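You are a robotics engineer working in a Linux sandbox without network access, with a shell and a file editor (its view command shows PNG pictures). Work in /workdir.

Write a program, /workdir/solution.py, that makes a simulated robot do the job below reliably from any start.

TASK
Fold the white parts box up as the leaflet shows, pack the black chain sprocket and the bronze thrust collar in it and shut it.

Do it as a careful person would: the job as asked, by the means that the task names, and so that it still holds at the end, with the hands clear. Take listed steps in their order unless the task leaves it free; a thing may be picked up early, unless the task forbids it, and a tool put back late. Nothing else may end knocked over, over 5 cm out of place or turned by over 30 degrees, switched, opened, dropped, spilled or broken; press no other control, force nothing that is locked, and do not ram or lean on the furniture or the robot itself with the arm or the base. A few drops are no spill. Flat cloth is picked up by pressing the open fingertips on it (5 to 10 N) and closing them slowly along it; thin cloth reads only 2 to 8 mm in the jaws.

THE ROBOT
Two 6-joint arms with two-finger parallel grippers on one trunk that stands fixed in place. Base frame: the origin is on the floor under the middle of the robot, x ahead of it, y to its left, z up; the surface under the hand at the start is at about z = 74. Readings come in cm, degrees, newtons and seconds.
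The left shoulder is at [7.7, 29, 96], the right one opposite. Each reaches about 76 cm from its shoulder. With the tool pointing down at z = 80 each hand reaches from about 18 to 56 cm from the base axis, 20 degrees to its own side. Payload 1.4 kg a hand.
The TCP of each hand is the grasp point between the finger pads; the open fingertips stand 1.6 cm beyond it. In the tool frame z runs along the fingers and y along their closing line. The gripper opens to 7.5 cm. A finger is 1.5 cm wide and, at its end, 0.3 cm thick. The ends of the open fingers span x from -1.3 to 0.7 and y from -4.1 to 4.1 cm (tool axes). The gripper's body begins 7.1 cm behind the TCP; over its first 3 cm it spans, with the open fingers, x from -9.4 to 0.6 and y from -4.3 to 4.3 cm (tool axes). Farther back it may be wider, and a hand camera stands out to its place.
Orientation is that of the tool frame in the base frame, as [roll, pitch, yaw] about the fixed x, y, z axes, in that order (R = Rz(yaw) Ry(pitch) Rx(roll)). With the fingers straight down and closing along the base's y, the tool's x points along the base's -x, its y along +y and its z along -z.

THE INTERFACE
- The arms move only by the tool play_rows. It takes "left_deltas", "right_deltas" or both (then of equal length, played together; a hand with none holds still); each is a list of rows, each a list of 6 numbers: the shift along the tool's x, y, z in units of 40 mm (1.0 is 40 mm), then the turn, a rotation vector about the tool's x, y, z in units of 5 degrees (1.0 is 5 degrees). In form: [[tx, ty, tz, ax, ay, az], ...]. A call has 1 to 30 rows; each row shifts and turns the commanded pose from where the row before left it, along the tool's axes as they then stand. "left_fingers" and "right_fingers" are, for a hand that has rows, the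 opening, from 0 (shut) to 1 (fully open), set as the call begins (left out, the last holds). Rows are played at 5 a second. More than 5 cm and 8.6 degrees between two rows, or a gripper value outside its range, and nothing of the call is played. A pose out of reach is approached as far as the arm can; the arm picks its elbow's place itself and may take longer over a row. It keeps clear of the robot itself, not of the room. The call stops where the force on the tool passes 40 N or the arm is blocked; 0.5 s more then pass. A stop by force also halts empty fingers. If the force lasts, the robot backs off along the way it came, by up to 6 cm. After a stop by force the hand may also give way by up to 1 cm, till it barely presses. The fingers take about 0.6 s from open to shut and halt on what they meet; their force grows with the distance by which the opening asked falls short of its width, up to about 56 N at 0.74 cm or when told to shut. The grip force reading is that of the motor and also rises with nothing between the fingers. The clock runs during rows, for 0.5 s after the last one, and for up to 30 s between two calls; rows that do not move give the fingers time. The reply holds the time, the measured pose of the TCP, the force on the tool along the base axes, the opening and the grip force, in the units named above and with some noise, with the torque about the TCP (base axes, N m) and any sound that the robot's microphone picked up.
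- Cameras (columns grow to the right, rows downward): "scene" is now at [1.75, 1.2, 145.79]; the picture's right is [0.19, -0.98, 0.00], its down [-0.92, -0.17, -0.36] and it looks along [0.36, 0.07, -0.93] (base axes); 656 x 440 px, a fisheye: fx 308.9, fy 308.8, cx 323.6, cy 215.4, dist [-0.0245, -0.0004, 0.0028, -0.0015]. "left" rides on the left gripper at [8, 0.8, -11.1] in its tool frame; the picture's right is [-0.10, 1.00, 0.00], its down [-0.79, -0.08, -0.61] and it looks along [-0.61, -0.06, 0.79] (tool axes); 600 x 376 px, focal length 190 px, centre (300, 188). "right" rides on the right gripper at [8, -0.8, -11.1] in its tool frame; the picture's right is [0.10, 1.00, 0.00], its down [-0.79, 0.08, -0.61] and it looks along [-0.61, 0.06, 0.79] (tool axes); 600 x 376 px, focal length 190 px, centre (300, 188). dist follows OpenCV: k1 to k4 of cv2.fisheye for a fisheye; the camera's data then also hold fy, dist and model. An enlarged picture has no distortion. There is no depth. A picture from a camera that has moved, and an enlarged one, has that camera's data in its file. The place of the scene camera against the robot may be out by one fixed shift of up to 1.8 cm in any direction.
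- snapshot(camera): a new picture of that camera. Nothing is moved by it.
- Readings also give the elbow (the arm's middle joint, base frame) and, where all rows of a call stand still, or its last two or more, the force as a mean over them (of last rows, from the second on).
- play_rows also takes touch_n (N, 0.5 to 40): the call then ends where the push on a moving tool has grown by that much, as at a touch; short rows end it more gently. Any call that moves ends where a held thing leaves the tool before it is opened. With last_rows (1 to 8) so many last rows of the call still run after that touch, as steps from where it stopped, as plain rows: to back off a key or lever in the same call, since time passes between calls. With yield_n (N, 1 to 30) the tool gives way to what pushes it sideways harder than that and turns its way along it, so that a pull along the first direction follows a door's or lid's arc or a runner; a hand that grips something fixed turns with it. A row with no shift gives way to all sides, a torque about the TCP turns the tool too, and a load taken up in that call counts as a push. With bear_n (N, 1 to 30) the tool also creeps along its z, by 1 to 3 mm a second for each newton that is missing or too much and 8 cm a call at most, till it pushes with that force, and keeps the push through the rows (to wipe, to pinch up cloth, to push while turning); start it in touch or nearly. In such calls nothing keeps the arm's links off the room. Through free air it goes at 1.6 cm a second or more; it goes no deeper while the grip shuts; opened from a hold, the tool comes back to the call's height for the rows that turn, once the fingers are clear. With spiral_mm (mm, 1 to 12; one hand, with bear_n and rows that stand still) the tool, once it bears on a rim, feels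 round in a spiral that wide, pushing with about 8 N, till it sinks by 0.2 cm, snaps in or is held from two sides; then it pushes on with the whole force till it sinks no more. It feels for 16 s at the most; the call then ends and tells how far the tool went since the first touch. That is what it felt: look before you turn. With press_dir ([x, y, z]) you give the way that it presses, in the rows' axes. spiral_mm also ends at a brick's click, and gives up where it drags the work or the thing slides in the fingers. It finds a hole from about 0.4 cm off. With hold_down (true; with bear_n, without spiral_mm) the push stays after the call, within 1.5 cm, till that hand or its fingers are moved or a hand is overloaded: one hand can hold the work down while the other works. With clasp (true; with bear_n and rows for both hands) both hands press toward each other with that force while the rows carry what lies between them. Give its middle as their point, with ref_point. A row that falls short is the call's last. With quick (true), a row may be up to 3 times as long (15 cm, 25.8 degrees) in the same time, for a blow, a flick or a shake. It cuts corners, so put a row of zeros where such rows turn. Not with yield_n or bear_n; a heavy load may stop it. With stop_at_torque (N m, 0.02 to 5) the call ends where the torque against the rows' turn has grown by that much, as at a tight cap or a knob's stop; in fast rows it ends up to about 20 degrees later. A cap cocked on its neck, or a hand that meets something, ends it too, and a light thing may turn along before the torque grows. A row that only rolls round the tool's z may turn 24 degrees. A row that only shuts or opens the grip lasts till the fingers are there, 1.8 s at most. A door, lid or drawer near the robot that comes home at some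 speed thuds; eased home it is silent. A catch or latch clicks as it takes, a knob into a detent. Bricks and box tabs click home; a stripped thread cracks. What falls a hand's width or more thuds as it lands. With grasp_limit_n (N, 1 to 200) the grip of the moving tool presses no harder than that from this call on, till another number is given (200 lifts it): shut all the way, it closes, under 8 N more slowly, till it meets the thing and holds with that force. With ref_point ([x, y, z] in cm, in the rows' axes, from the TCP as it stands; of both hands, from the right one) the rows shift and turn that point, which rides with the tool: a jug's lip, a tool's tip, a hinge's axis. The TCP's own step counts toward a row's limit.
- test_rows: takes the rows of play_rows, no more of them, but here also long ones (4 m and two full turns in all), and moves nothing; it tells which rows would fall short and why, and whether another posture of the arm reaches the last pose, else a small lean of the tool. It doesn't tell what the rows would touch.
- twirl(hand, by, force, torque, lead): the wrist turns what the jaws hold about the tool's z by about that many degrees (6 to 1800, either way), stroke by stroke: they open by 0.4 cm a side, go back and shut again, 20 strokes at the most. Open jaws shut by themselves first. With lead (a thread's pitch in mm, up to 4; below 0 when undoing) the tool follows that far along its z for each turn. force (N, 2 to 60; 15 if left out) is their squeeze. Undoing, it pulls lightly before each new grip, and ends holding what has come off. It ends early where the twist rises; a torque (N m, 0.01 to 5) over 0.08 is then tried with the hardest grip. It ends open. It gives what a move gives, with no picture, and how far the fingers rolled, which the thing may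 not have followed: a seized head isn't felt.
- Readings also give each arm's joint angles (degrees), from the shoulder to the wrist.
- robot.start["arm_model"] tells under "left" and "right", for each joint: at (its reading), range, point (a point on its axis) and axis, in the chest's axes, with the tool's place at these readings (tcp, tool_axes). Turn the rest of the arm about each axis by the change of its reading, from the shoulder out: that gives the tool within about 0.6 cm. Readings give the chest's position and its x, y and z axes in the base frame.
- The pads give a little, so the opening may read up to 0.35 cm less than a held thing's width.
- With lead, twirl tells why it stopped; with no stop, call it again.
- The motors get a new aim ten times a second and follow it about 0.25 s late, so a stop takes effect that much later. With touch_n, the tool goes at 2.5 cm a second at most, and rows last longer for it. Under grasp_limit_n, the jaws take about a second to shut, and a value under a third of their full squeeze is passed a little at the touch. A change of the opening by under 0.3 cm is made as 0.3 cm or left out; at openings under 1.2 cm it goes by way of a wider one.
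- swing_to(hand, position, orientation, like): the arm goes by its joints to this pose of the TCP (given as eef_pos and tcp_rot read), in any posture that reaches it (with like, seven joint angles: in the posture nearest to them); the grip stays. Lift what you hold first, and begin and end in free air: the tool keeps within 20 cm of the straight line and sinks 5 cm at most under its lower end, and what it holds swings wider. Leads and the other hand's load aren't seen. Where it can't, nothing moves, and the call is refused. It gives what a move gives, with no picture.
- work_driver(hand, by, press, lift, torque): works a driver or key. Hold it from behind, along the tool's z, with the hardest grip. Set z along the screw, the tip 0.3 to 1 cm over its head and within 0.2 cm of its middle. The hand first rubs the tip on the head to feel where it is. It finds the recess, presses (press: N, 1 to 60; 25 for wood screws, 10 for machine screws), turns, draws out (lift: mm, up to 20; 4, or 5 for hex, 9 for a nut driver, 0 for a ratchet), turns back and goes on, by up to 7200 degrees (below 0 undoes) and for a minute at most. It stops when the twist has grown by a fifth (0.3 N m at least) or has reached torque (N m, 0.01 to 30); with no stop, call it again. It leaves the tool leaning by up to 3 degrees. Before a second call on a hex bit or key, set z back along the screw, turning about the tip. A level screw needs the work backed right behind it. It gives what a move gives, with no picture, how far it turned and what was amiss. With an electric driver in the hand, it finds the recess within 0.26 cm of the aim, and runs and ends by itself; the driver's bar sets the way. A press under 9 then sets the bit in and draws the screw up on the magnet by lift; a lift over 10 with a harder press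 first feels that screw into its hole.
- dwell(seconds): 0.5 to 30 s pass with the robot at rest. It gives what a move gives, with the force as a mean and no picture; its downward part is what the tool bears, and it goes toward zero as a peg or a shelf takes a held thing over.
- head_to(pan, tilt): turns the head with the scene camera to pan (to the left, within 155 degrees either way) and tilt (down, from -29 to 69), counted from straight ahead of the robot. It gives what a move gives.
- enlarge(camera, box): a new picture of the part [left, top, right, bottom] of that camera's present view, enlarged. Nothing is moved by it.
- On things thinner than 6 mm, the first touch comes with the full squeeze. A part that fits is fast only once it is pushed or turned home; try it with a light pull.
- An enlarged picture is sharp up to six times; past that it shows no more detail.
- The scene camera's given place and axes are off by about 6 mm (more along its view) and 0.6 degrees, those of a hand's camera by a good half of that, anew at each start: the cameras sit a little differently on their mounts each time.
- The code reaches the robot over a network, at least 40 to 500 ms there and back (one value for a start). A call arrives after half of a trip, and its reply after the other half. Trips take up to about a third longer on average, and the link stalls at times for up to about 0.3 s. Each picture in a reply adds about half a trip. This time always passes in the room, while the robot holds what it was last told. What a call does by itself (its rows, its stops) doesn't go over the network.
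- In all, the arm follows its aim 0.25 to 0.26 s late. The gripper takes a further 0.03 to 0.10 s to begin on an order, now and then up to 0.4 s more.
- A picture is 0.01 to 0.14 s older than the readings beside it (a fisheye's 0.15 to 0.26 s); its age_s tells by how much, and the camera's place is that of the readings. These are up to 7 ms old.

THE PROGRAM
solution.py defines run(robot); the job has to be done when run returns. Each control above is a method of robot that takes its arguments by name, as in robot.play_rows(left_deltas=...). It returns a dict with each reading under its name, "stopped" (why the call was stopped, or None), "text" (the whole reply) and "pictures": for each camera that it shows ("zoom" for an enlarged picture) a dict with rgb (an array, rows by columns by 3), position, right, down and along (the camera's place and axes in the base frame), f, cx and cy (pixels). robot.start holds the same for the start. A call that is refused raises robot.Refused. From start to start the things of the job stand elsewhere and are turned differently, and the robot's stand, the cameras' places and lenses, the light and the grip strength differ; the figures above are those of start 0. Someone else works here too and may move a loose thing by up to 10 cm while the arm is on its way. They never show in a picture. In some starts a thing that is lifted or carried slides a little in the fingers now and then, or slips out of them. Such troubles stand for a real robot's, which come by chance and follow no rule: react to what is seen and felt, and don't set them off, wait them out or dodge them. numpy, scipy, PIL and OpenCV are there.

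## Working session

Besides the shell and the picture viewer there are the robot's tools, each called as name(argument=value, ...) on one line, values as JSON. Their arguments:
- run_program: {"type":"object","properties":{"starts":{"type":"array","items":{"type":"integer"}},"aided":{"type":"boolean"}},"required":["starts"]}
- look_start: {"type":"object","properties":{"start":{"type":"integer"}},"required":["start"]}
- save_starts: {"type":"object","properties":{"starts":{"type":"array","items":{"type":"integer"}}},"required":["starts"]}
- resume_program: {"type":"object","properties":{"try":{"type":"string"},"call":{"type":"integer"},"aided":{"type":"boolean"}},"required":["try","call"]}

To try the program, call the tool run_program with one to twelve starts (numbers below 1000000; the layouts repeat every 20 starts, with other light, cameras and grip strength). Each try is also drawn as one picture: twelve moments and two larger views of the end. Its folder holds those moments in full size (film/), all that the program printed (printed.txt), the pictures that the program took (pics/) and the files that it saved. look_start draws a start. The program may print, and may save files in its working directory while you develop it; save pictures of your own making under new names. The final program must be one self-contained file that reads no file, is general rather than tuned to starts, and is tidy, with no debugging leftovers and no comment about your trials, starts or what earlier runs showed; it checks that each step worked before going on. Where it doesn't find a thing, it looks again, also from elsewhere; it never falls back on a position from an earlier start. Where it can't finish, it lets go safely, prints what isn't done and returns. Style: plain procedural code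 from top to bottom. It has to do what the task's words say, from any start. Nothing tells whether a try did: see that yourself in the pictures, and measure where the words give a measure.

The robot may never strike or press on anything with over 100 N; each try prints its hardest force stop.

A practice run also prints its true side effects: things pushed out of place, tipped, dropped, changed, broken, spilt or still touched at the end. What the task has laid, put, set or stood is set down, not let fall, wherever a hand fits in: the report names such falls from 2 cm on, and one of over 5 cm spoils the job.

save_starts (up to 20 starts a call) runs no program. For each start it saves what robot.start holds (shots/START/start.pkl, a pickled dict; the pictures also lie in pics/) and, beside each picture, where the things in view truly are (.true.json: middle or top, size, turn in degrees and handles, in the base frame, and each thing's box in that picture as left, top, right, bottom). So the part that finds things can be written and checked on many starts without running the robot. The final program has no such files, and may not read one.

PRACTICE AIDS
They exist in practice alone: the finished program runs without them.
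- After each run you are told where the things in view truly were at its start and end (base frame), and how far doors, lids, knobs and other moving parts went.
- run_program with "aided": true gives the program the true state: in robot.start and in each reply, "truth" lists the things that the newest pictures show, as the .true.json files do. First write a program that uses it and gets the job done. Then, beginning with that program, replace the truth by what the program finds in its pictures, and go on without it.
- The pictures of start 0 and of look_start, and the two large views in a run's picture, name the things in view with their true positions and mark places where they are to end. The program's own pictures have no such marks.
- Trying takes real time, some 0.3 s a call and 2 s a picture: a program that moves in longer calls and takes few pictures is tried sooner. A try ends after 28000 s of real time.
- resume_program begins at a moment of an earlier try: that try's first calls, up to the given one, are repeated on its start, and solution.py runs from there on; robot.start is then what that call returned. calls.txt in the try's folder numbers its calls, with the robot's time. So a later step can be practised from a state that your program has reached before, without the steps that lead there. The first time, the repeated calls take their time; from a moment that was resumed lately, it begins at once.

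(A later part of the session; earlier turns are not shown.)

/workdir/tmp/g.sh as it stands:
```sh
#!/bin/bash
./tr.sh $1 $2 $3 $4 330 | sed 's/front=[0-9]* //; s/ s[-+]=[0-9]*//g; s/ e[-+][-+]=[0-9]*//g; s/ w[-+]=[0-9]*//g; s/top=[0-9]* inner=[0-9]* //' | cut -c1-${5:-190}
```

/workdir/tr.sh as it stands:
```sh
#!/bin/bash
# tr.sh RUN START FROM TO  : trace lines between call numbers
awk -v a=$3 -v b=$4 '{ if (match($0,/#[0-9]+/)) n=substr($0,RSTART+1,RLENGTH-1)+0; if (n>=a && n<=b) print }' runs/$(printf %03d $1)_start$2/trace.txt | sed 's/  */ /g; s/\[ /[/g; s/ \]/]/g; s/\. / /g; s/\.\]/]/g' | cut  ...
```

```bash
cd /workdir; ./tr.sh 112 161 150 190 200 | head -70
```

```text
 look 17 #150 l ok=False 0/0.00 dpose [-5.4 1.1] -4.0 {} 1.0s inner=22 s+=26 B[44.2, 16.6, 74.2],-2,0
#151 rise:5 l [9.4 0 16.1] d [2.1 -1.1 6.6] F [-1 1 -2] op 7.49 g 0 inner=22 s+=26 B[44.2, 16.6, 74.2],-2,0
 look 18 #152 l ok=True 169/1.00 dpose [-1 0.8] 0.3 {'s+': -2.5} 0.8s inner=22 s+=26 B[44.2, 16.6, 74.2],-2,0
#153 look:6 l [5 -0.5 10.1] d [3.3 -1.7 7.1] F [1 -0 1] op 7.49 g 0 inner=22 s+=26 B[44.2, 16.6, 74.2],-2,0
#154 travel:12 l [9.4 0 10.1] d [3.7 -0.6 8.9] F [-7 1 -2] op 7.49 g 0 inner=22 s+=26 B[44.2, 16.6, 74.2],-2,0
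 look 19 #155 l ok=True 184/0.99 dpose [-0.7 0.9] 0.6 {} 0.1s inner=22 s+=26 B[44.2, 16.6, 74.2],-2,0
#156 pin:3 l [10.2 0 1.2] d [6.2 -1 9.4] F [1 0 1] op 7.49 g 0 inner=22 s+=26 B[44.2, 16.6, 74.2],-2,0
#157 pin:4 l [10.2 0 -0.1] d [5.7 -0.9 7.6] F [-3 -0 1] op 7.49 g 0 inner=22 s+=26 B[44.2, 16.6, 74.2],-2,0
#158 pin:5 l [10.2 0 0.2] d [3.6 0.9 3.3] F [-6 1 1] op 7.49 g 0 inner=22 s+=26 B[44.2, 16.6, 74.2],-2,0
#159 prise:7 l [9.4 0 0.2] d [2 1.4 0.6] F [4 0 1] op 4.55 g 3 inner=22 s+=25 B[45.0, 16.6, 74.1],-2,0
#160 prise:12 l [11.3 0 0.5] d [0.4 1.4 0.9] F [5 -1 7] op 3.29 g 8 inner=22 s+=33 B[45.0, 16.6, 74.1],-2,0
#161 prise:12 l [11.5 0 0.7] d [-0.2 1.5 1.3] F [4 -1 8] op 3.25 g 7 inner=22 s+=45 B[45.0, 16.6, 74.1],-2,0
#162 prise:12 l [10.8 0 1] d [-0.1 1.6 1.5] F [1 1 12] op 3.25 g 8 inner=22 s+=57 B[45.0, 16.6, 74.1],-2,0
#163 prise:12 l [10.3 0 1.1] d [1.5 1.1 1.6] F [-5 2 17] op 3.33 g 11 inner=22 s+=71 B[46.7, 16.3, 74.1],-5,0
#164 prise:13 l [10.3 0 1.1] d [1.9 0.9 1.9] F [-3 2 11] op 3.25 g 7 inner=22 s+=73 B[47.1, 16.2, 74.1],-6,0
#165 unpin:1 l [12.4 0 2.5] d [3.3 -0.9 3.9] F [-1 0 -2] op 7.49 g 0 inner=22 s+=40 B[46.5, 16.3, 74.2],-6,0
#166 unpin:2 l [12.9 0 5.3] d [5 -1.6 10.2] F [-6 1 -0] op 7.49 g 0 inner=22 s+=40 B[46.5, 16.3, 74.2],-6,0
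== 320 #166 prise s+ l 122 inner=22 s+=40 B[46.5, 16.3, 74.2],-6,0
#167 rise:5 l [12.9 0 8] d [4.5 -1.6 10.4] F [3 -0 -1] op 7.49 g 0 inner=22 s+=40 B[46.5, 16.3, 74.2],-6,0
#168 travel:12 l [9.4 0 10.1] d [3.7 -1.5 9.2] F [-9 -0 -3] op 7.49 g 0 inner=22 s+=40 B[46.5, 16.3, 74.2],-6,0
 look 20 #169 l ok=True 193/0.98 dpose [-0.8 1] 0.9 {} 0.4s inner=22 s+=40 B[46.5, 16.3, 74.2],-6,0
#170 travel:12 l [-0 0 9] d [4.2 -0.7 6.3] F [6 -3 1] op 7.49 g 0 inner=22 s+=40 B[46.5, 16.3, 74.2],-6,0
 look 21 #171 l ok=True 147/1.00 dpose [-0.8 0.9] 1.1 {} 0.1s inner=22 s+=40 B[46.5, 16.3, 74.2],-6,0
#172 touch_down:2 l [-0 0 1.3] d [6.5 -1.2 7.2] F [-1 -0 2] op 7.49 g 0 inner=22 s+=40 B[46.5, 16.3, 74.2],-6,0
#173 touch_down:3 l [-0 0 0.3] d [5.7 -1 4.6] F [-1 0 2] op 7.49 g 0 inner=22 s+=40 B[46.5, 16.3, 74.2],-6,0
#174 drag:6 l [-0 0 0.3] d [2.5 -0.1 1.4] F [5 -2 -1] op 7.49 g 0 inner=22 s+=40 B[46.5, 16.3, 74.2],-6,0
#175 drag:7 l [-0 0 0.3] d [4.9 -0.3 2.3] F [2 -2 -3] op 7.49 g 0 inner=22 s+=40 B[46.5, 16.3, 74.2],-6,0
#176 drag:8 l [-0 0 0.6] d [6.3 -0.5 4.8] F [-0 -0 -2] op 7.49 g 0 inner=22 s+=40 B[46.5, 16.3, 74.2],-6,0
== 340 #176 drag [39.5 15 -0.1] inner=22 s+=40 B[46.5, 16.3, 74.2],-6,0
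#177 shift_box:23 l [-0 0 9] d [4.4 -0.8 5.2] F [0 -1 -3] op 7.49 g 0 inner=22 s+=40 B[46.5, 16.3, 74.2],-6,0
 look 22 #178 l ok=True 138/1.00 dpose [-1.1 0.9] 0.9 {} 0.3s inner=22 s+=40 B[46.5, 16.3, 74.2],-6,0
#179 travel:12 l [-0 0 9] d [4.6 -0 7.2] F [-6 2 -1] op 7.49 g 0 inner=22 s+=40 B[46.5, 16.3, 74.2],-6,0
 look 23 #180 l ok=True 148/1.00 dpose [-0.8 1] 1.0 {} 0.1s inner=22 s+=40 B[46.5, 16.3, 74.2],-6,0
#181 touch_down:2 l [-0 0 1.3] d [6.7 -0.1 7.4] F [-1 -1 2] op 7.49 g 0 inner=22 s+=40 B[46.5, 16.3, 74.2],-6,0
#182 touch_down:3 l [-0 0 0.3] d [6.1 -0.2 4.9] F [-0 -1 2] op 7.49 g 0 inner=22 s+=40 B[46.5, 16.3, 74.2],-6,0
#183 drag:6 l [-0 0 0.3] d [2.5 -0.2 1.4] F [5 -3 -2] op 7.49 g 0 inner=22 s+=40 B[46.5, 16.3, 74.2],-6,0
#184 drag:7 l [-0 0 0.3] d [5.1 -0.6 2.4] F [4 -2 -2] op 7.49 g 0 inner=22 s+=40 B[46.5, 16.3, 74.2],-6,0
#185 drag:8 l [-0 0 0.6] d [6.2 -0.6 4.7] F [1 0 -3] op 7.49 g 0 inner=22 s+=40 B[46.5, 16.3, 74.2],-6,0
== 354 #185 drag [39.5 15 -0.1] inner=22 s+=40 B[46.5, 16.3, 74.2],-6,0
#186 shift_box:23 l [-0 0 9] d [4.3 -0.6 5.2] F [-0 -1 -2] op 7.49 g 0 inner=22 s+=40 B[46.5, 16.3, 74.2],-6,0
 look 24 #187 l ok=True 137/1.00 dpose [-1.1 0.8] 0.9 {} 0.3s inner=22 s+=40 B[46.5, 16.3, 74.2],-6,0
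#188 travel:12 l [-0 0 9] d [4.6 -0.2 7.3] F [-5 2 -2] op 7.49 g 0 inner=22 s+=40 B[46.5, 16.3, 74.2],-6,0
 look 25 #189 l ok=True 148/1.00 dpose [-0.8 0.9] 0.9 {} 0.1s inner=22 s+=40 B[46.5, 16.3, 74.2],-6,0
#190 touch_down:2 l [-0 0 1.3] d [6.7 -0.2 7.3] F [-0 -0 2] op 7.49 g 0 inner=22 s+=40 B[46.5, 16.3, 74.2],-6,0
```

```bash
cd /workdir; n=$(grep -n "haven't clicked" runs/112_start157/trace.txt | head -1 | cut -d: -f1); sed -n $((n-75)),$((n+12))p runs/112_start157/trace.txt | sed 's/  */ /g; s/e[-+][-+]=[0-9]* //g' | cut -c1-170
```

```text
#304 turn_ear:14 l [4.2 7.4 9.9] d [ 0. 0.1 -0.5] F [ 8. -3. 1.] op 3.53 g 0 inner=21 s-=78 s+=78 B[37.2, -3.0, 74.2],-9,0
#305 release_blank:1 r [ -2. -10.5 0.8] d [-0. -0.3 -0.2] F [ 0. -2. -1.] op 0.00 g 39 inner=21 s-=78 s+=78 B[37.2, -3.0, 74.2],-9,0
#306 release_blank:2 r [ -2. -15. 8.] d [0.2 0.2 0. ] F [-0. 1. -3.] op 0.00 g 39 inner=21 s-=78 s+=78 B[37.2, -3.0, 74.2],-9,0
#307 park:4 r [ -3.9 -32.8 23.6] d [-0.1 -0.1 -0.1] F [-0. 1. -2.] op 0.00 g 39 s-=78 s+=78 B[37.2, -3.0, 74.2],-9,0
#308 travel:12 l [ 6. 10.5 9.9] d [-0.1 0.2 -0.7] F [ 4. -1. -1.] op 7.49 g 0 s-=78 s+=78 B[37.2, -3.0, 74.2],-9,0
 look 33 #309 l ok=True 144/0.87 dpose [-1.7 -0.3] -1.1 {} 0.4s s-=78 s+=78 B[37.2, -3.0, 74.2],-9,0
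== 606 #309 fold_ear s-=78 s+=78 B[37.2, -3.0, 74.2],-9,0
== 606 #309 CHECKPOINT 7 s-=78 s+=78 B[37.2, -3.0, 74.2],-9,0
#310 park:4 l [-17. 39.7 23.7] d [-0.1 -0.3 0.3] F [3. 1. 2.] op 7.49 g 0 inner=21 s-=78 s+=78 B[37.2, -3.0, 74.2],-9,0
#311 travel:12 r [ -0. -15. 10.] d [-0.2 0.2 -0.1] F [ 1. -1. 4.] op 7.49 g 0 inner=21 s-=78 s+=78 B[37.2, -3.0, 74.2],-9,0
 look 34 #312 r ok=True 148/0.97 dpose [-1.6 -0.3] -1.0 {} 0.1s inner=21 s-=78 s+=78 B[37.2, -3.0, 74.2],-9,0
#313 travel:6 l [-9.7 35.9 23.3] d [-0.5 -0.2 0.2] F [3. 0. 3.] op 7.49 g 0 inner=21 s-=78 s+=78 B[37.2, -3.0, 74.2],-9,0
#314 travel:12 l [0.3 5.6 9.5] d [-0.1 -0.3 0. ] F [-0. 0. 2.] op 7.49 g 0 inner=21 s-=78 s+=78 B[37.2, -3.0, 74.2],-9,0
 look 35 #315 l ok=True 154/0.92 dpose [-1.6 -0.4] -1.0 {} 0.1s inner=21 s-=78 s+=78 B[37.2, -3.0, 74.2],-9,0
#316 touch_down:2 l [0.3 5.6 7.3] d [ 0.1 -0.3 0.1] F [-0. 0. 1.] op 7.49 g 0 inner=21 s-=78 s+=78 B[37.2, -3.0, 74.2],-9,0
#317 touch_down:3 l [0.3 5.6 6.3] d [-0.7 -0.2 -0.2] F [-1. 1. 8.] op 7.49 g 0 inner=21 s-=78 s+=81 B[37.2, -3.1, 74.1],-9,0
#318 hold_sides:7 l [0.3 5.6 6. ] d [-0.8 -0.2 -0.2] F [-1. 0. 15.] op 6.57 g 0 inner=21 s-=81 s+=82 B[37.2, -3.1, 74.1],-9,0
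#319 hold_sides:7 l [0.3 5.6 5.6] d [-0.8 -0.2 -0.2] F [-0. 1. 15.] op 5.66 g 0 inner=21 s-=86 s+=85 B[37.2, -3.1, 74.1],-9,0
#320 hold_sides:7 l [0.3 5.6 5.3] d [-0.7 -0.2 -0.2] F [-0. 0. 16.] op 4.75 g 0 inner=21 s-=90 s+=89 B[37.2, -3.1, 74.1],-9,0
#321 raise_front:5 r [ -0. -22.3 5.5] d [-0. 0. -0.1] F [-3. 1. 1.] op 0.00 g 40 inner=21 s-=90 s+=89 B[37.2, -3.1, 74.1],-9,0
#322 raise_front:6 r [ -0. -18.3 0.5] d [-0.1 -0.1 0.1] F [ 2. -3. 3.] op 0.00 g 40 inner=22 s-=91 s+=89 B[37.2, -3.1, 74.1],-9,0
#323 raise_front:8 r [-5.6 -8.8 9.8] d [-0.1 -0.3 -0.2] F [ 4. -1. 0.] op 0.00 g 40 front=65 top=8 inner=35 back=2 s-=91 s+=89 B[37.2, -3.0, 74.4],-10,2
#324 raise_front:10 r [-5.6 -9.8 9. ] d [-0.1 -0.3 -0.2] F [-0. -0. 2.] op 2.51 g 0 front=68 top=6 inner=32 back=2 s-=91 s+=89 B[37.2, -3.0, 74.4],-10,2
#325 raise_front:10 r [ -5.6 -10.7 8.2] d [-0.3 -0.2 -0.3] F [ 0. -1. 3.] op 4.98 g 0 front=69 top=6 inner=31 s-=91 s+=89 B[37.2, -3.0, 74.3],-10,1
#326 roll_over:9 r [-5.6 -6.9 7.5] d [-0.5 -0.6 -0.3] F [-4. -6. 3.] op 4.98 g 0 front=90 top=10 inner=36 s-=91 s+=89 B[37.2, -3.0, 74.3],-10,1
#327 roll_over:9 r [-5.6 -5.9 5.9] d [-0.5 -0.7 -0.1] F [-4. -5. 4.] op 5.59 g 0 front=90 top=23 inner=50 s-=91 s+=89 B[37.2, -2.9, 74.1],-10,0
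#328 roll_over:9 r [-5.6 -6.3 4.3] d [-0.5 -0.1 0.2] F [-5. -3. 4.] op 6.00 g 1 front=90 top=39 inner=57 s-=91 s+=89 B[37.2, -2.9, 74.1],-10,0
#329 roll_over:9 r [-5.6 -6.6 3.4] d [-0.4 0. 0.1] F [-4. -1. 5.] op 5.70 g 1 front=90 top=59 inner=58 s-=91 s+=89 B[37.2, -2.9, 74.1],-10,0
#330 roll_over:9 r [-5.6 -6.9 3. ] d [-0.2 0.1 -0.3] F [-4. -2. 4.] op 5.24 g 0 front=89 top=76 inner=59 s-=91 s+=89 B[37.2, -2.9, 74.1],-10,0
#331 roll_over:9 r [-5.6 -7. 2.9] d [ 0.1 0.5 -0.4] F [-5. -1. 3.] op 4.64 g 1 front=88 top=82 inner=59 s-=91 s+=89 B[37.2, -2.9, 74.1],-10,0
#332 roll_over:9 r [-5.6 -7. 2.8] d [ 0.2 0.5 -0.4] F [-3. -1. 3.] op 3.65 g 1 front=88 top=84 inner=64 s-=91 s+=89 B[37.2, -2.9, 74.1],-10,0
#333 snap_tabs:4 r [-5.6 -7.4 2.6] d [ 0.3 0.7 -0.3] F [-4. -3. 2.] op 1.98 g 11 front=89 top=86 inner=78 s-=91 s+=89 B[37.2, -2.9, 74.1],-10,0
#334 snap_tabs:8 r [ 4.8 -7.3 6. ] d [ 0.2 0.7 -0.2] F [ 1. -2. 15.] op 1.86 g 16 front=89 top=84 inner=82 s-=91 s+=89 B[37.2, -2.9, 74.1],-10,0
#335 snap_tabs:8 r [ 4.8 -7.3 6. ] d [ 0.2 0.6 -0.2] F [-1. -2. 16.] op 1.86 g 16 front=89 top=84 inner=82 s-=91 s+=89 B[37.2, -2.9, 74.1],-10,0
#336 snap_tabs:8 r [ 4.8 -7.3 6. ] d [ 0.2 0.6 -0.3] F [-1. -2. 23.] op 1.86 g 15 front=89 top=84 inner=82 s-=91 s+=89 B[37.2, -2.9, 74.1],-10,0
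#337 snap_tabs:8 r [ 4.8 -7.3 6. ] d [ 0.2 0.6 -0.3] F [-2. -1. 23.] op 1.86 g 20 front=89 top=84 inner=82 s-=91 s+=89 B[37.2, -2.9, 74.1],-10,0
#338 snap_tabs:8 r [ 4.8 -7.3 6. ] d [ 0.2 0.6 -0.3] F [-2. -1. 23.] op 1.82 g 29 front=89 top=83 inner=83 s-=91 s+=89 B[37.2, -2.9, 74.1],-10,0
#339 snap_tabs:8 r [ 4.8 -7.3 6. ] d [ 0.2 0.6 -0.3] F [-2. -3. 24.] op 1.82 g 20 front=89 top=83 inner=83 s-=91 s+=89 B[37.2, -2.9, 74.1],-10,0
#340 snap_tabs:8 r [ 4.8 -7.3 6. ] d [ 0.1 0.5 -0.4] F [-2. -2. 27.] op 1.82 g 21 front=89 top=83 inner=84 s-=91 s+=89 B[37.2, -2.9, 74.1],-10,0
#341 snap_tabs:8 r [ 4.8 -7.3 6. ] d [ 0.1 0.5 -0.4] F [-1. -0. 27.] op 1.82 g 21 front=89 top=83 inner=84 s-=91 s+=89 B[37.2, -2.9, 74.1],-10,0
#342 snap_tabs:8 r [ 4.8 -7.3 6. ] d [ 0.2 0.6 -0.4] F [-2. -1. 27.] op 1.75 g 39 front=89 top=82 inner=85 s-=91 s+=89 B[37.2, -2.9, 74.1],-10,0
#343 snap_tabs:8 r [ 4.8 -7.3 6. ] d [ 0.2 0.6 -0.4] F [-3. -1. 26.] op 1.79 g 16 front=89 top=82 inner=85 s-=91 s+=89 B[37.2, -2.9, 74.1],-10,0
#344 snap_tabs:8 r [ 4.8 -7.3 6. ] d [-0. 0.5 -0.6] F [-1. -1. 28.] op 1.75 g 30 front=89 top=81 inner=86 s-=91 s+=89 B[37.2, -2.9, 74.1],-10,0
#345 snap_tabs:8 r [ 4.8 -7.3 6. ] d [-0. 0.5 -0.7] F [-2. -1. 27.] op 1.75 g 16 front=89 top=81 inner=86 s-=91 s+=89 B[37.2, -2.9, 74.1],-10,0
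#346 snap_tabs:8 r [ 4.8 -7.3 6. ] d [ 0. 0.5 -0.6] F [-0. 0. 30.] op 1.71 g 40 front=89 top=80 inner=87 s-=91 s+=89 B[37.2, -2.9, 74.1],-10,0
#347 snap_tabs:8 r [ 4.8 -7.3 6. ] d [ 0. 0.5 -0.6] F [-2. -1. 28.] op 1.75 g 16 front=89 top=80 inner=88 s-=91 s+=89 B[37.2, -2.9, 74.1],-10,0
#348 snap_tabs:8 r [ 4.8 -7.3 6. ] d [ 0. 0.5 -0.7] F [-1. -0. 30.] op 1.71 g 30 front=89 top=80 inner=88 s-=91 s+=89 B[37.2, -2.9, 74.1],-10,0
#349 snap_tabs:8 r [ 4.8 -7.3 6. ] d [-0. 0.4 -0.7] F [-1. -1. 28.] op 1.71 g 16 front=89 top=80 inner=88 s-=91 s+=89 B[37.2, -2.9, 74.1],-10,0
#350 snap_tabs:8 r [ 4.8 -7.3 6. ] d [ 0. 0.5 -0.6] F [-1. -0. 28.] op 1.63 g 43 front=89 top=79 inner=90 s-=91 s+=89 B[37.2, -2.9, 74.1],-10,0
#351 snap_tabs:8 r [ 4.8 -7.3 6. ] d [-0. 0.4 -0.7] F [-2. -2. 28.] op 1.67 g 12 front=89 top=79 inner=90 s-=91 s+=89 B[37.2, -2.9, 74.1],-10,0
#352 snap_tabs:8 r [ 4.8 -7.3 6. ] d [-0. 0.4 -0.7] F [-1. -1. 27.] op 1.63 g 29 front=89 top=78 inner=91 s-=91 s+=89 B[37.2, -2.9, 74.1],-10,0
#353 snap_tabs:8 r [ 4.8 -7.3 6. ] d [ 0. 0.5 -0.6] F [-1. 1. 28.] op 1.67 g 12 front=89 top=78 inner=91 s-=91 s+=89 B[37.2, -2.9, 74.1],-10,0
#354 snap_tabs:8 r [ 4.8 -7.3 6. ] d [-0. 0.5 -0.7] F [-2. -1. 28.] op 1.56 g 44 front=89 top=77 inner=93 s-=91 s+=89 B[37.2, -2.9, 74.1],-10,0
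#355 snap_tabs:8 r [ 4.8 -7.3 6. ] d [ 0. 0.5 -0.6] F [-0. -1. 28.] op 1.63 g 8 front=89 top=76 inner=93 s-=91 s+=89 B[37.2, -2.9, 74.1],-10,0
#356 snap_tabs:8 r [ 4.8 -7.3 6. ] d [-0.1 0.5 -0.7] F [-1. 0. 27.] op 1.56 g 28 front=89 top=76 inner=94 s-=91 s+=89 B[37.2, -2.9, 74.1],-10,0
#357 snap_tabs:8 r [ 4.8 -7.3 6. ] d [-0. 0.5 -0.7] F [-1. -0. 27.] op 1.60 g 7 front=89 top=76 inner=94 s-=91 s+=89 B[37.2, -2.9, 74.1],-10,0
#358 snap_tabs:8 r [ 4.8 -7.3 6. ] d [ 0. 0.6 -0.6] F [-0. 1. 29.] op 1.44 g 44 front=89 top=74 inner=98 s-=91 s+=89 B[37.2, -2.9, 74.1],-10,0
#359 snap_tabs:8 r [ 4.8 -7.3 6. ] d [-0. 0.5 -0.6] F [-1. 1. 29.] op 1.56 g 4 front=89 top=74 inner=98 s-=91 s+=89 B[37.2, -2.9, 74.1],-10,0
#360 snap_tabs:8 r [ 4.8 -7.3 6. ] d [-0.1 0.5 -0.7] F [-2. 1. 27.] op 1.44 g 29 front=89 top=74 inner=99 s-=91 s+=89 B[37.2, -2.9, 74.1],-10,0
#361 snap_tabs:8 r [ 4.8 -7.3 6. ] d [ 0. 0.5 -0.6] F [-1. 1. 28.] op 1.56 g 5 front=89 top=74 inner=98 s-=91 s+=89 B[37.2, -2.9, 74.1],-10,0
#362 snap_tabs:8 r [ 4.8 -7.3 6. ] d [-0.1 0.6 -0.7] F [-1. -0. 28.] op 1.33 g 41 front=89 top=71 inner=103 s-=92 s+=89 B[37.2, -2.9, 74.1],-10,0
#363 snap_tabs:8 r [ 4.8 -7.3 6. ] d [-0.1 0.5 -0.7] F [-2. 1. 28.] op 1.56 g 0 front=89 top=71 inner=103 s-=92 s+=89 B[37.2, -2.9, 74.1],-10,0
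#364 snap_tabs:11 r [ 4.8 -7.3 6. ] d [0.3 0.5 0.2] F [-3. 0. 7.] op 1.56 g 0 front=89 top=71 inner=103 s-=92 s+=89 B[37.2, -2.9, 74.1],-10,0
#365 snap_tabs:12 r [-5.6 -7.4 2.3] d [ 0.5 0.2 -0.2] F [-1. -0. 3.] op 3.04 g 0 front=89 top=72 inner=93 s-=92 s+=89 B[37.2, -2.9, 74.1],-10,0
#366 roll_over:12 r [-5.6 -7. 2.8] d [ 0.3 0.2 -0.1] F [ 4. 3. -1.] op 3.65 g 0 front=88 top=70 inner=81 s-=92 s+=89 B[37.2, -2.9, 74.1],-10,0
#367 roll_over:12 r [-5.6 -7. 2.9] d [ 0.1 0.3 -0.2] F [ 4. 3. -2.] op 4.64 g 0 front=86 top=66 inner=76 s-=92 s+=89 B[37.2, -2.9, 74.1],-10,0
#368 roll_over:12 r [-5.6 -6.9 3. ] d [-0.1 0.2 -0.1] F [ 3. 2. -2.] op 5.24 g 0 front=85 top=61 inner=74 s-=92 s+=89 B[37.2, -2.9, 74.1],-10,0
#369 roll_over:12 r [-5.6 -6.6 3.4] d [-0.2 0.1 -0.1] F [ 3. 2. -2.] op 5.74 g 0 front=81 top=56 inner=69 s-=92 s+=89 B[37.2, -2.9, 74.1],-10,0
#370 roll_over:12 r [-5.6 -6.3 4.3] d [-0.2 -0. -0.1] F [ 3. 2. -2.] op 6.04 g 0 front=67 top=52 inner=65 s-=92 s+=89 B[37.2, -2.9, 74.1],-10,0
#371 roll_over:13 r [-5.6 -7.4 9.3] d [ 1. 0.8 -0.8] F [-4. -3. -3.] op 6.04 g 3 front=56 top=47 inner=71 back=18 s-=92 s+=91 B[37.9, -3.4, 76.5],-5,18
 >> stopped in row 3 (right hand): the held thing left the tool; the commanded pose is now the measured one
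#373 roll_over:14 l [0.3 5.6 5.6] d [-0.8 -0.2 0.1] F [-0. -0. -1.] op 4.86 g 0 front=55 top=48 inner=72 back=16 lid=3 s-=90 s+=90 B[37.4, -3.9, 77.0],-6,19
#373 roll_over:14 l [0.3 5.6 5.6] d [-0.8 -0.2 0.1] F [-0. -0. -1.] op 4.86 g 0 front=55 top=48 inner=72 back=16 lid=3 s-=90 s+=90 B[37.4, -3.9, 77.0],-6,19
#374 roll_over:15 l [0.3 5.6 9.5] d [-0.1 -0.3 0.5] F [ 2. 0. -2.] op 4.86 g 0 front=58 top=48 inner=71 back=11 lid=5 s-=89 s+=90 B[37.4, -3.8, 77.1],-7,17
#375 park:4 l [-9.7 36. 23.3] d [ 0.1 -0.2 0.3] F [ 1. -0. -3.] op 4.86 g 0 front=58 top=48 inner=71 back=11 lid=5 s-=89 s+=90 B[37.3, -3.8, 77.2],-7,16
PRINT #375 the tabs haven't clicked; trying again
#377 park:4 r [ -3.4 -31.8 23.6] d [ 0.1 -0.1 0.3] F [ 3. -1. 1.] op 6.00 g 3 front=46 top=40 inner=63 back=7 lid=3 s-=78 s+=78 B[34.9, -34.3, 89.3],-53,35
 >> stopped (right hand): the held thing left the tool; the commanded pose is now the measured one
== 725 #378 let_go front=45 top=39 inner=62 back=7 lid=3 s-=78 s+=78 B[33.5, -33.4, 89.6],-18,35
 look 36 #380 s ok=False 0/0.00 dpose [ 2.1 28.6] -0.4 {'front': 6.7, 'top': 35.0, 'inner': -29.7, 'back': -6.7, 'lid': -2.5} 29.6s front=45 top=39 inner=62 back=7 lid=2 
 look 37 #382 s ok=False 0/0.00 dpose [ 3.6 30. ] -4.6 {'front': 6.6, 'top': 35.0, 'inner': -29.7, 'back': -6.7, 'lid': -2.5} 29.6s front=45 top=39 inner=62 back=7 lid=2 
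 look 38 #384 s ok=False 0/0.00 dpose [-7.6 39.8] 37.4 {'front': 6.6, 'top': 35.0, 'inner': -29.7, 'back': -6.7, 'lid': -2.5} 28.3s front=45 top=39 inner=62 back=7 lid=2 
 >> heard: thud
#391 along_plate:3 r [ -4.3 -19.7 12. ] d [1.4 0.3 0.1] F [-1. 0. 2.] op 7.49 g 0 front=45 inner=60 back=4 s-=78 s+=77 B[33.2, -33.7, 75.8],-20,7
#393 park:4 r [ -4.3 -33.2 23.6] d [0.3 0.1 0.6] F [ 1. -0. -2.] op 7.49 g 0 front=45 top=40 inner=60 back=4 s-=78 s+=77 B[33.2, -33.7, 75.8],-20,7
#394 along_plate:3 r [-7.7 0. 12. ] d [ 3.4 0.8 -0. ] F [-5. -5. -1.] op 7.49 g 0 inner=60 back=4 s-=78 s+=77 B[33.2, -33.7, 75.8],-20,7
#396 park:4 r [ -3.1 -31.5 23.6] d [0.3 0.3 0.6] F [ 3. -1. 2.] op 7.49 g 0 front=45 top=40 inner=60 back=4 s-=78 s+=77 B[33.2, -33.7, 75.8],-20,7
#397 travel:12 r [ -0. -15. 10.] d [ 2.2 -0.4 0.2] F [ 1. -0. 2.] op 7.49 g 0 inner=60 back=4 s-=78 s+=77 B[33.2, -33.7, 75.8],-20,7
```

```bash
cd /workdir; ./tr.sh 112 161 136 150 220 | head -50; grep -n "" runs/112_start161/calls.txt | sed -n 140,152p | cut -c1-250
```

```text
 look 16 #136 l ok=True 119/1.00 dpose [-0.7 0.6] 1.0 {} 0.7s inner=22 s+=36 B[39.5, 17.1, 74.2],-7,0
#137 pin:3 l [9.9 0 1.2] d [5.9 -1.1 7.7] F [-2 0 1] op 7.49 g 0 inner=22 s+=36 B[39.5, 17.1, 74.2],-7,0
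#138 pin:4 l [9.9 0 -0.1] d [5.9 -1 6.4] F [-4 1 1] op 7.49 g 0 inner=22 s+=36 B[39.5, 17.1, 74.2],-7,0
#139 pin:5 l [9.9 0 0.2] d [4.3 -1.4 3.1] F [-5 1 2] op 7.49 g 0 inner=22 s+=36 B[39.5, 17.1, 74.2],-7,0
#140 prise:7 l [9.1 0 0.2] d [3.6 -1 1.4] F [3 -1 1] op 4.79 g 1 inner=22 s+=25 B[40.3, 16.8, 74.1],-7,0
#141 prise:12 l [12.6 0 0.5] d [2.8 -0.6 1.3] F [-5 0 5] op 2.52 g 9 inner=22 s+=27 B[43.4, 16.8, 74.2],-6,0
#142 prise:12 l [15.2 0 0.6] d [0.1 -0.3 0.8] F [3 -1 2] op 2.34 g 0 inner=22 back=2 s+=19 B[43.0, 17.2, 75.2],-7,8
#143 prise:12 l [14.9 0 0.7] d [-0.2 0.3 0.4] F [4 -2 5] op 2.31 g 0 front=2 inner=22 back=4 lid=2 s+=16 w+=2 B[42.8, 17.5, 76.2],-7,16
#144 prise:12 l [14.3 0 0.8] d [0.6 0.5 0.4] F [-4 -1 11] op 2.31 g 0 front=2 inner=22 back=4 lid=2 s+=15 w+=2 B[43.2, 17.4, 76.2],-6,15
#145 prise:13 l [14.3 0 0.8] d [1 0.6 0.7] F [-1 -0 5] op 2.34 g 0 front=2 inner=22 back=4 lid=2 s+=15 w+=2 B[43.4, 17.3, 76.1],-5,15
#146 unpin:1 l [16.8 0 2.5] d [3.7 -0.3 4] F [-1 -1 -3] op 7.49 g 0 inner=22 s+=26 B[44.2, 16.6, 74.2],-2,0
#147 unpin:2 l [17.3 0 5.3] d [5.4 -1.3 10.7] F [-6 1 -0] op 7.49 g 0 inner=22 s+=26 B[44.2, 16.6, 74.2],-2,0
== 280 #147 prise s+ l 122 inner=22 s+=26 B[44.2, 16.6, 74.2],-2,0
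#148 rise:5 l [17.3 0 8] d [4.4 -1 9.9] F [4 -2 -1] op 7.49 g 0 inner=22 s+=26 B[44.2, 16.6, 74.2],-2,0
#149 travel:12 l [9.4 0 10.1] d [3.5 -0.8 7] F [1 1 -3] op 7.49 g 0 inner=22 s+=26 B[44.2, 16.6, 74.2],-2,0
 look 17 #150 l ok=False 0/0.00 dpose [-5.4 1.1] -4.0 {} 1.0s inner=22 s+=26 B[44.2, 16.6, 74.2],-2,0
140:140 263.7 s play_rows
141:141 265.6 s play_rows
142:142 267.6 s play_rows
143:143 269.2 s play_rows
144:144 271.0 s play_rows
145:145 276.2 s play_rows
146:146 277.9 s play_rows
147:147 279.7 s play_rows
148:148 281.0 s play_rows
149:149 282.8 s play_rows
150:150 283.1 s snapshot
151:151 285.9 s play_rows
152:152 286.2 s snapshot
```

```bash
cd /workdir; ./tr.sh 112 161 108 136 220 | head -60
```

```text
 look 13 #108 l ok=True 155/1.00 dpose [-0.6 0.9] 1.5 {} 0.4s inner=22 B[38.5, 16.5, 74.2],-3,0
== 193 #108 CHECKPOINT 1 inner=22 B[38.5, 16.5, 74.2],-3,0
#109 travel:12 l [9.4 0 10.1] d [-0.1 0.1 -0.7] F [6 -2 -0] op 7.49 g 0 inner=22 B[38.5, 16.5, 74.2],-3,0
 look 14 #110 l ok=True 92/1.00 dpose [-0.6 1] 1.6 {} 0.1s inner=22 B[38.5, 16.5, 74.2],-3,0
#111 pin:3 l [10.3 0 1.1] d [0.1 -0 0.2] F [-0 -0 2] op 7.49 g 0 inner=22 B[38.5, 16.5, 74.2],-3,0
#112 pin:4 l [10.3 0 -0.2] d [-0 0.1 0.4] F [-2 -1 7] op 7.49 g 0 inner=22 B[38.5, 16.5, 74.2],-3,0
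#113 pin:5 l [10.3 0 0.1] d [-0.2 -0 -0.2] F [-4 2 18] op 7.49 g 0 inner=22 B[38.5, 16.5, 74.2],-3,0
#114 pick_up:6 l [9.7 0 0.2] d [0.6 0.1 -0.3] F [8 -2 20] op 5.04 g 10 inner=22 s+=2 B[38.5, 16.5, 74.1],-3,0
#115 pick_up:10 l [9.8 0 0.5] d [0.4 0.1 -0.2] F [7 -2 19] op 5.04 g 9 inner=22 s+=9 B[38.5, 16.5, 74.1],-3,0
#116 pick_up:10 l [8.9 0 1.8] d [0 0.1 -0.1] F [2 -2 23] op 5.04 g 9 inner=22 s+=46 B[38.5, 16.5, 74.1],-3,0
#117 pick_up:12 l [8.9 0 1.8] d [0.2 0.1 0.2] F [1 -0 17] op 5.04 g 8 inner=22 s+=47 B[38.5, 16.5, 74.1],-3,0
#118 unpin:1 l [9.9 0 2.5] d [0.7 0.1 0.4] F [1 -2 0] op 7.46 g 0 inner=22 s+=23 B[38.4, 16.5, 74.1],-3,0
#119 unpin:2 l [10.5 0 5.3] d [0.5 -0 0.4] F [-5 2 0] op 7.49 g 0 inner=22 s+=23 B[38.2, 16.5, 74.2],-3,0
== 222 #119 pick_up s+ l 1.2 inner=22 s+=23 B[38.2, 16.5, 74.2],-3,0
#120 rise:5 l [10.4 0 8] d [0.3 0 -0.2] F [-0 -0 -2] op 7.49 g 0 inner=22 s+=23 B[38.2, 16.5, 74.2],-3,0
#121 travel:12 l [9.4 0 10.1] d [0.2 0.1 0.4] F [-7 1 -1] op 7.49 g 0 inner=22 s+=23 B[38.2, 16.5, 74.2],-3,0
 look 15 #122 l ok=True 94/0.96 dpose [-0.7 1.1] 1.1 {} 0.4s inner=22 s+=23 B[38.2, 16.5, 74.2],-3,0
#123 pin:3 l [10.3 0 1.2] d [0.3 0.2 0.3] F [0 0 1] op 7.49 g 0 inner=22 s+=23 B[38.2, 16.5, 74.2],-3,0
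#124 pin:4 l [10.3 0 -0.1] d [-0.1 0.3 0.3] F [-2 1 9] op 7.49 g 0 inner=22 s+=23 B[38.2, 16.5, 74.1],-3,0
#125 pin:5 l [10.3 0 0.2] d [-0.2 0.2 -0.2] F [4 -2 16] op 7.49 g 0 inner=22 s+=23 B[38.2, 16.5, 74.1],-3,0
#126 prise:7 l [9.5 0 0.2] d [0.2 0.3 -0.1] F [5 -0 18] op 6.37 g 10 inner=22 s+=23 B[38.3, 16.5, 74.1],-3,0
#127 prise:12 l [9.6 0 0.5] d [-0.2 0.4 -0.3] F [7 -1 20] op 6.30 g 6 inner=22 s+=29 B[38.3, 16.5, 74.1],-3,0
#128 prise:12 l [9 0 1.2] d [-0.2 0.4 -0.3] F [5 -0 16] op 5.04 g 3 inner=22 s+=42 B[37.5, 16.6, 74.1],-4,0
#129 prise:12 l [8.3 0 1.4] d [0.8 0.6 0.5] F [-0 -2 9] op 4.83 g 4 inner=22 s+=54 B[37.4, 16.6, 74.1],-4,0
#130 prise:12 l [8.6 0 1.7] d [1.9 0.9 0.6] F [-5 -1 15] op 4.83 g 3 inner=22 s+=66 B[39.1, 17.1, 74.2],-7,0
#131 prise:13 l [8.6 0 1.7] d [2.1 0.9 0.8] F [-3 -1 8] op 4.79 g 3 inner=22 s+=66 B[39.3, 17.1, 74.1],-8,0
#132 unpin:1 l [10.1 0 2.5] d [4.7 -1 5.3] F [0 -1 -3] op 7.49 g 0 inner=22 s+=36 B[39.5, 17.1, 74.2],-7,0
#133 unpin:2 l [10.7 0 5.3] d [5 -1.5 7] F [-4 0 -2] op 7.49 g 0 inner=22 s+=36 B[39.5, 17.1, 74.2],-7,0
== 251 #133 prise s+ l 122 inner=22 s+=36 B[39.5, 17.1, 74.2],-7,0
#134 rise:5 l [10.6 0 8] d [4.5 -1.4 7.6] F [0 1 -1] op 7.49 g 0 inner=22 s+=36 B[39.5, 17.1, 74.2],-7,0
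#135 travel:12 l [9.4 0 10.1] d [3.8 -1.5 7.3] F [-7 2 -3] op 7.49 g 0 inner=22 s+=36 B[39.5, 17.1, 74.2],-7,0
 look 16 #136 l ok=True 119/1.00 dpose [-0.7 0.6] 1.0 {} 0.7s inner=22 s+=36 B[39.5, 17.1, 74.2],-7,0
```

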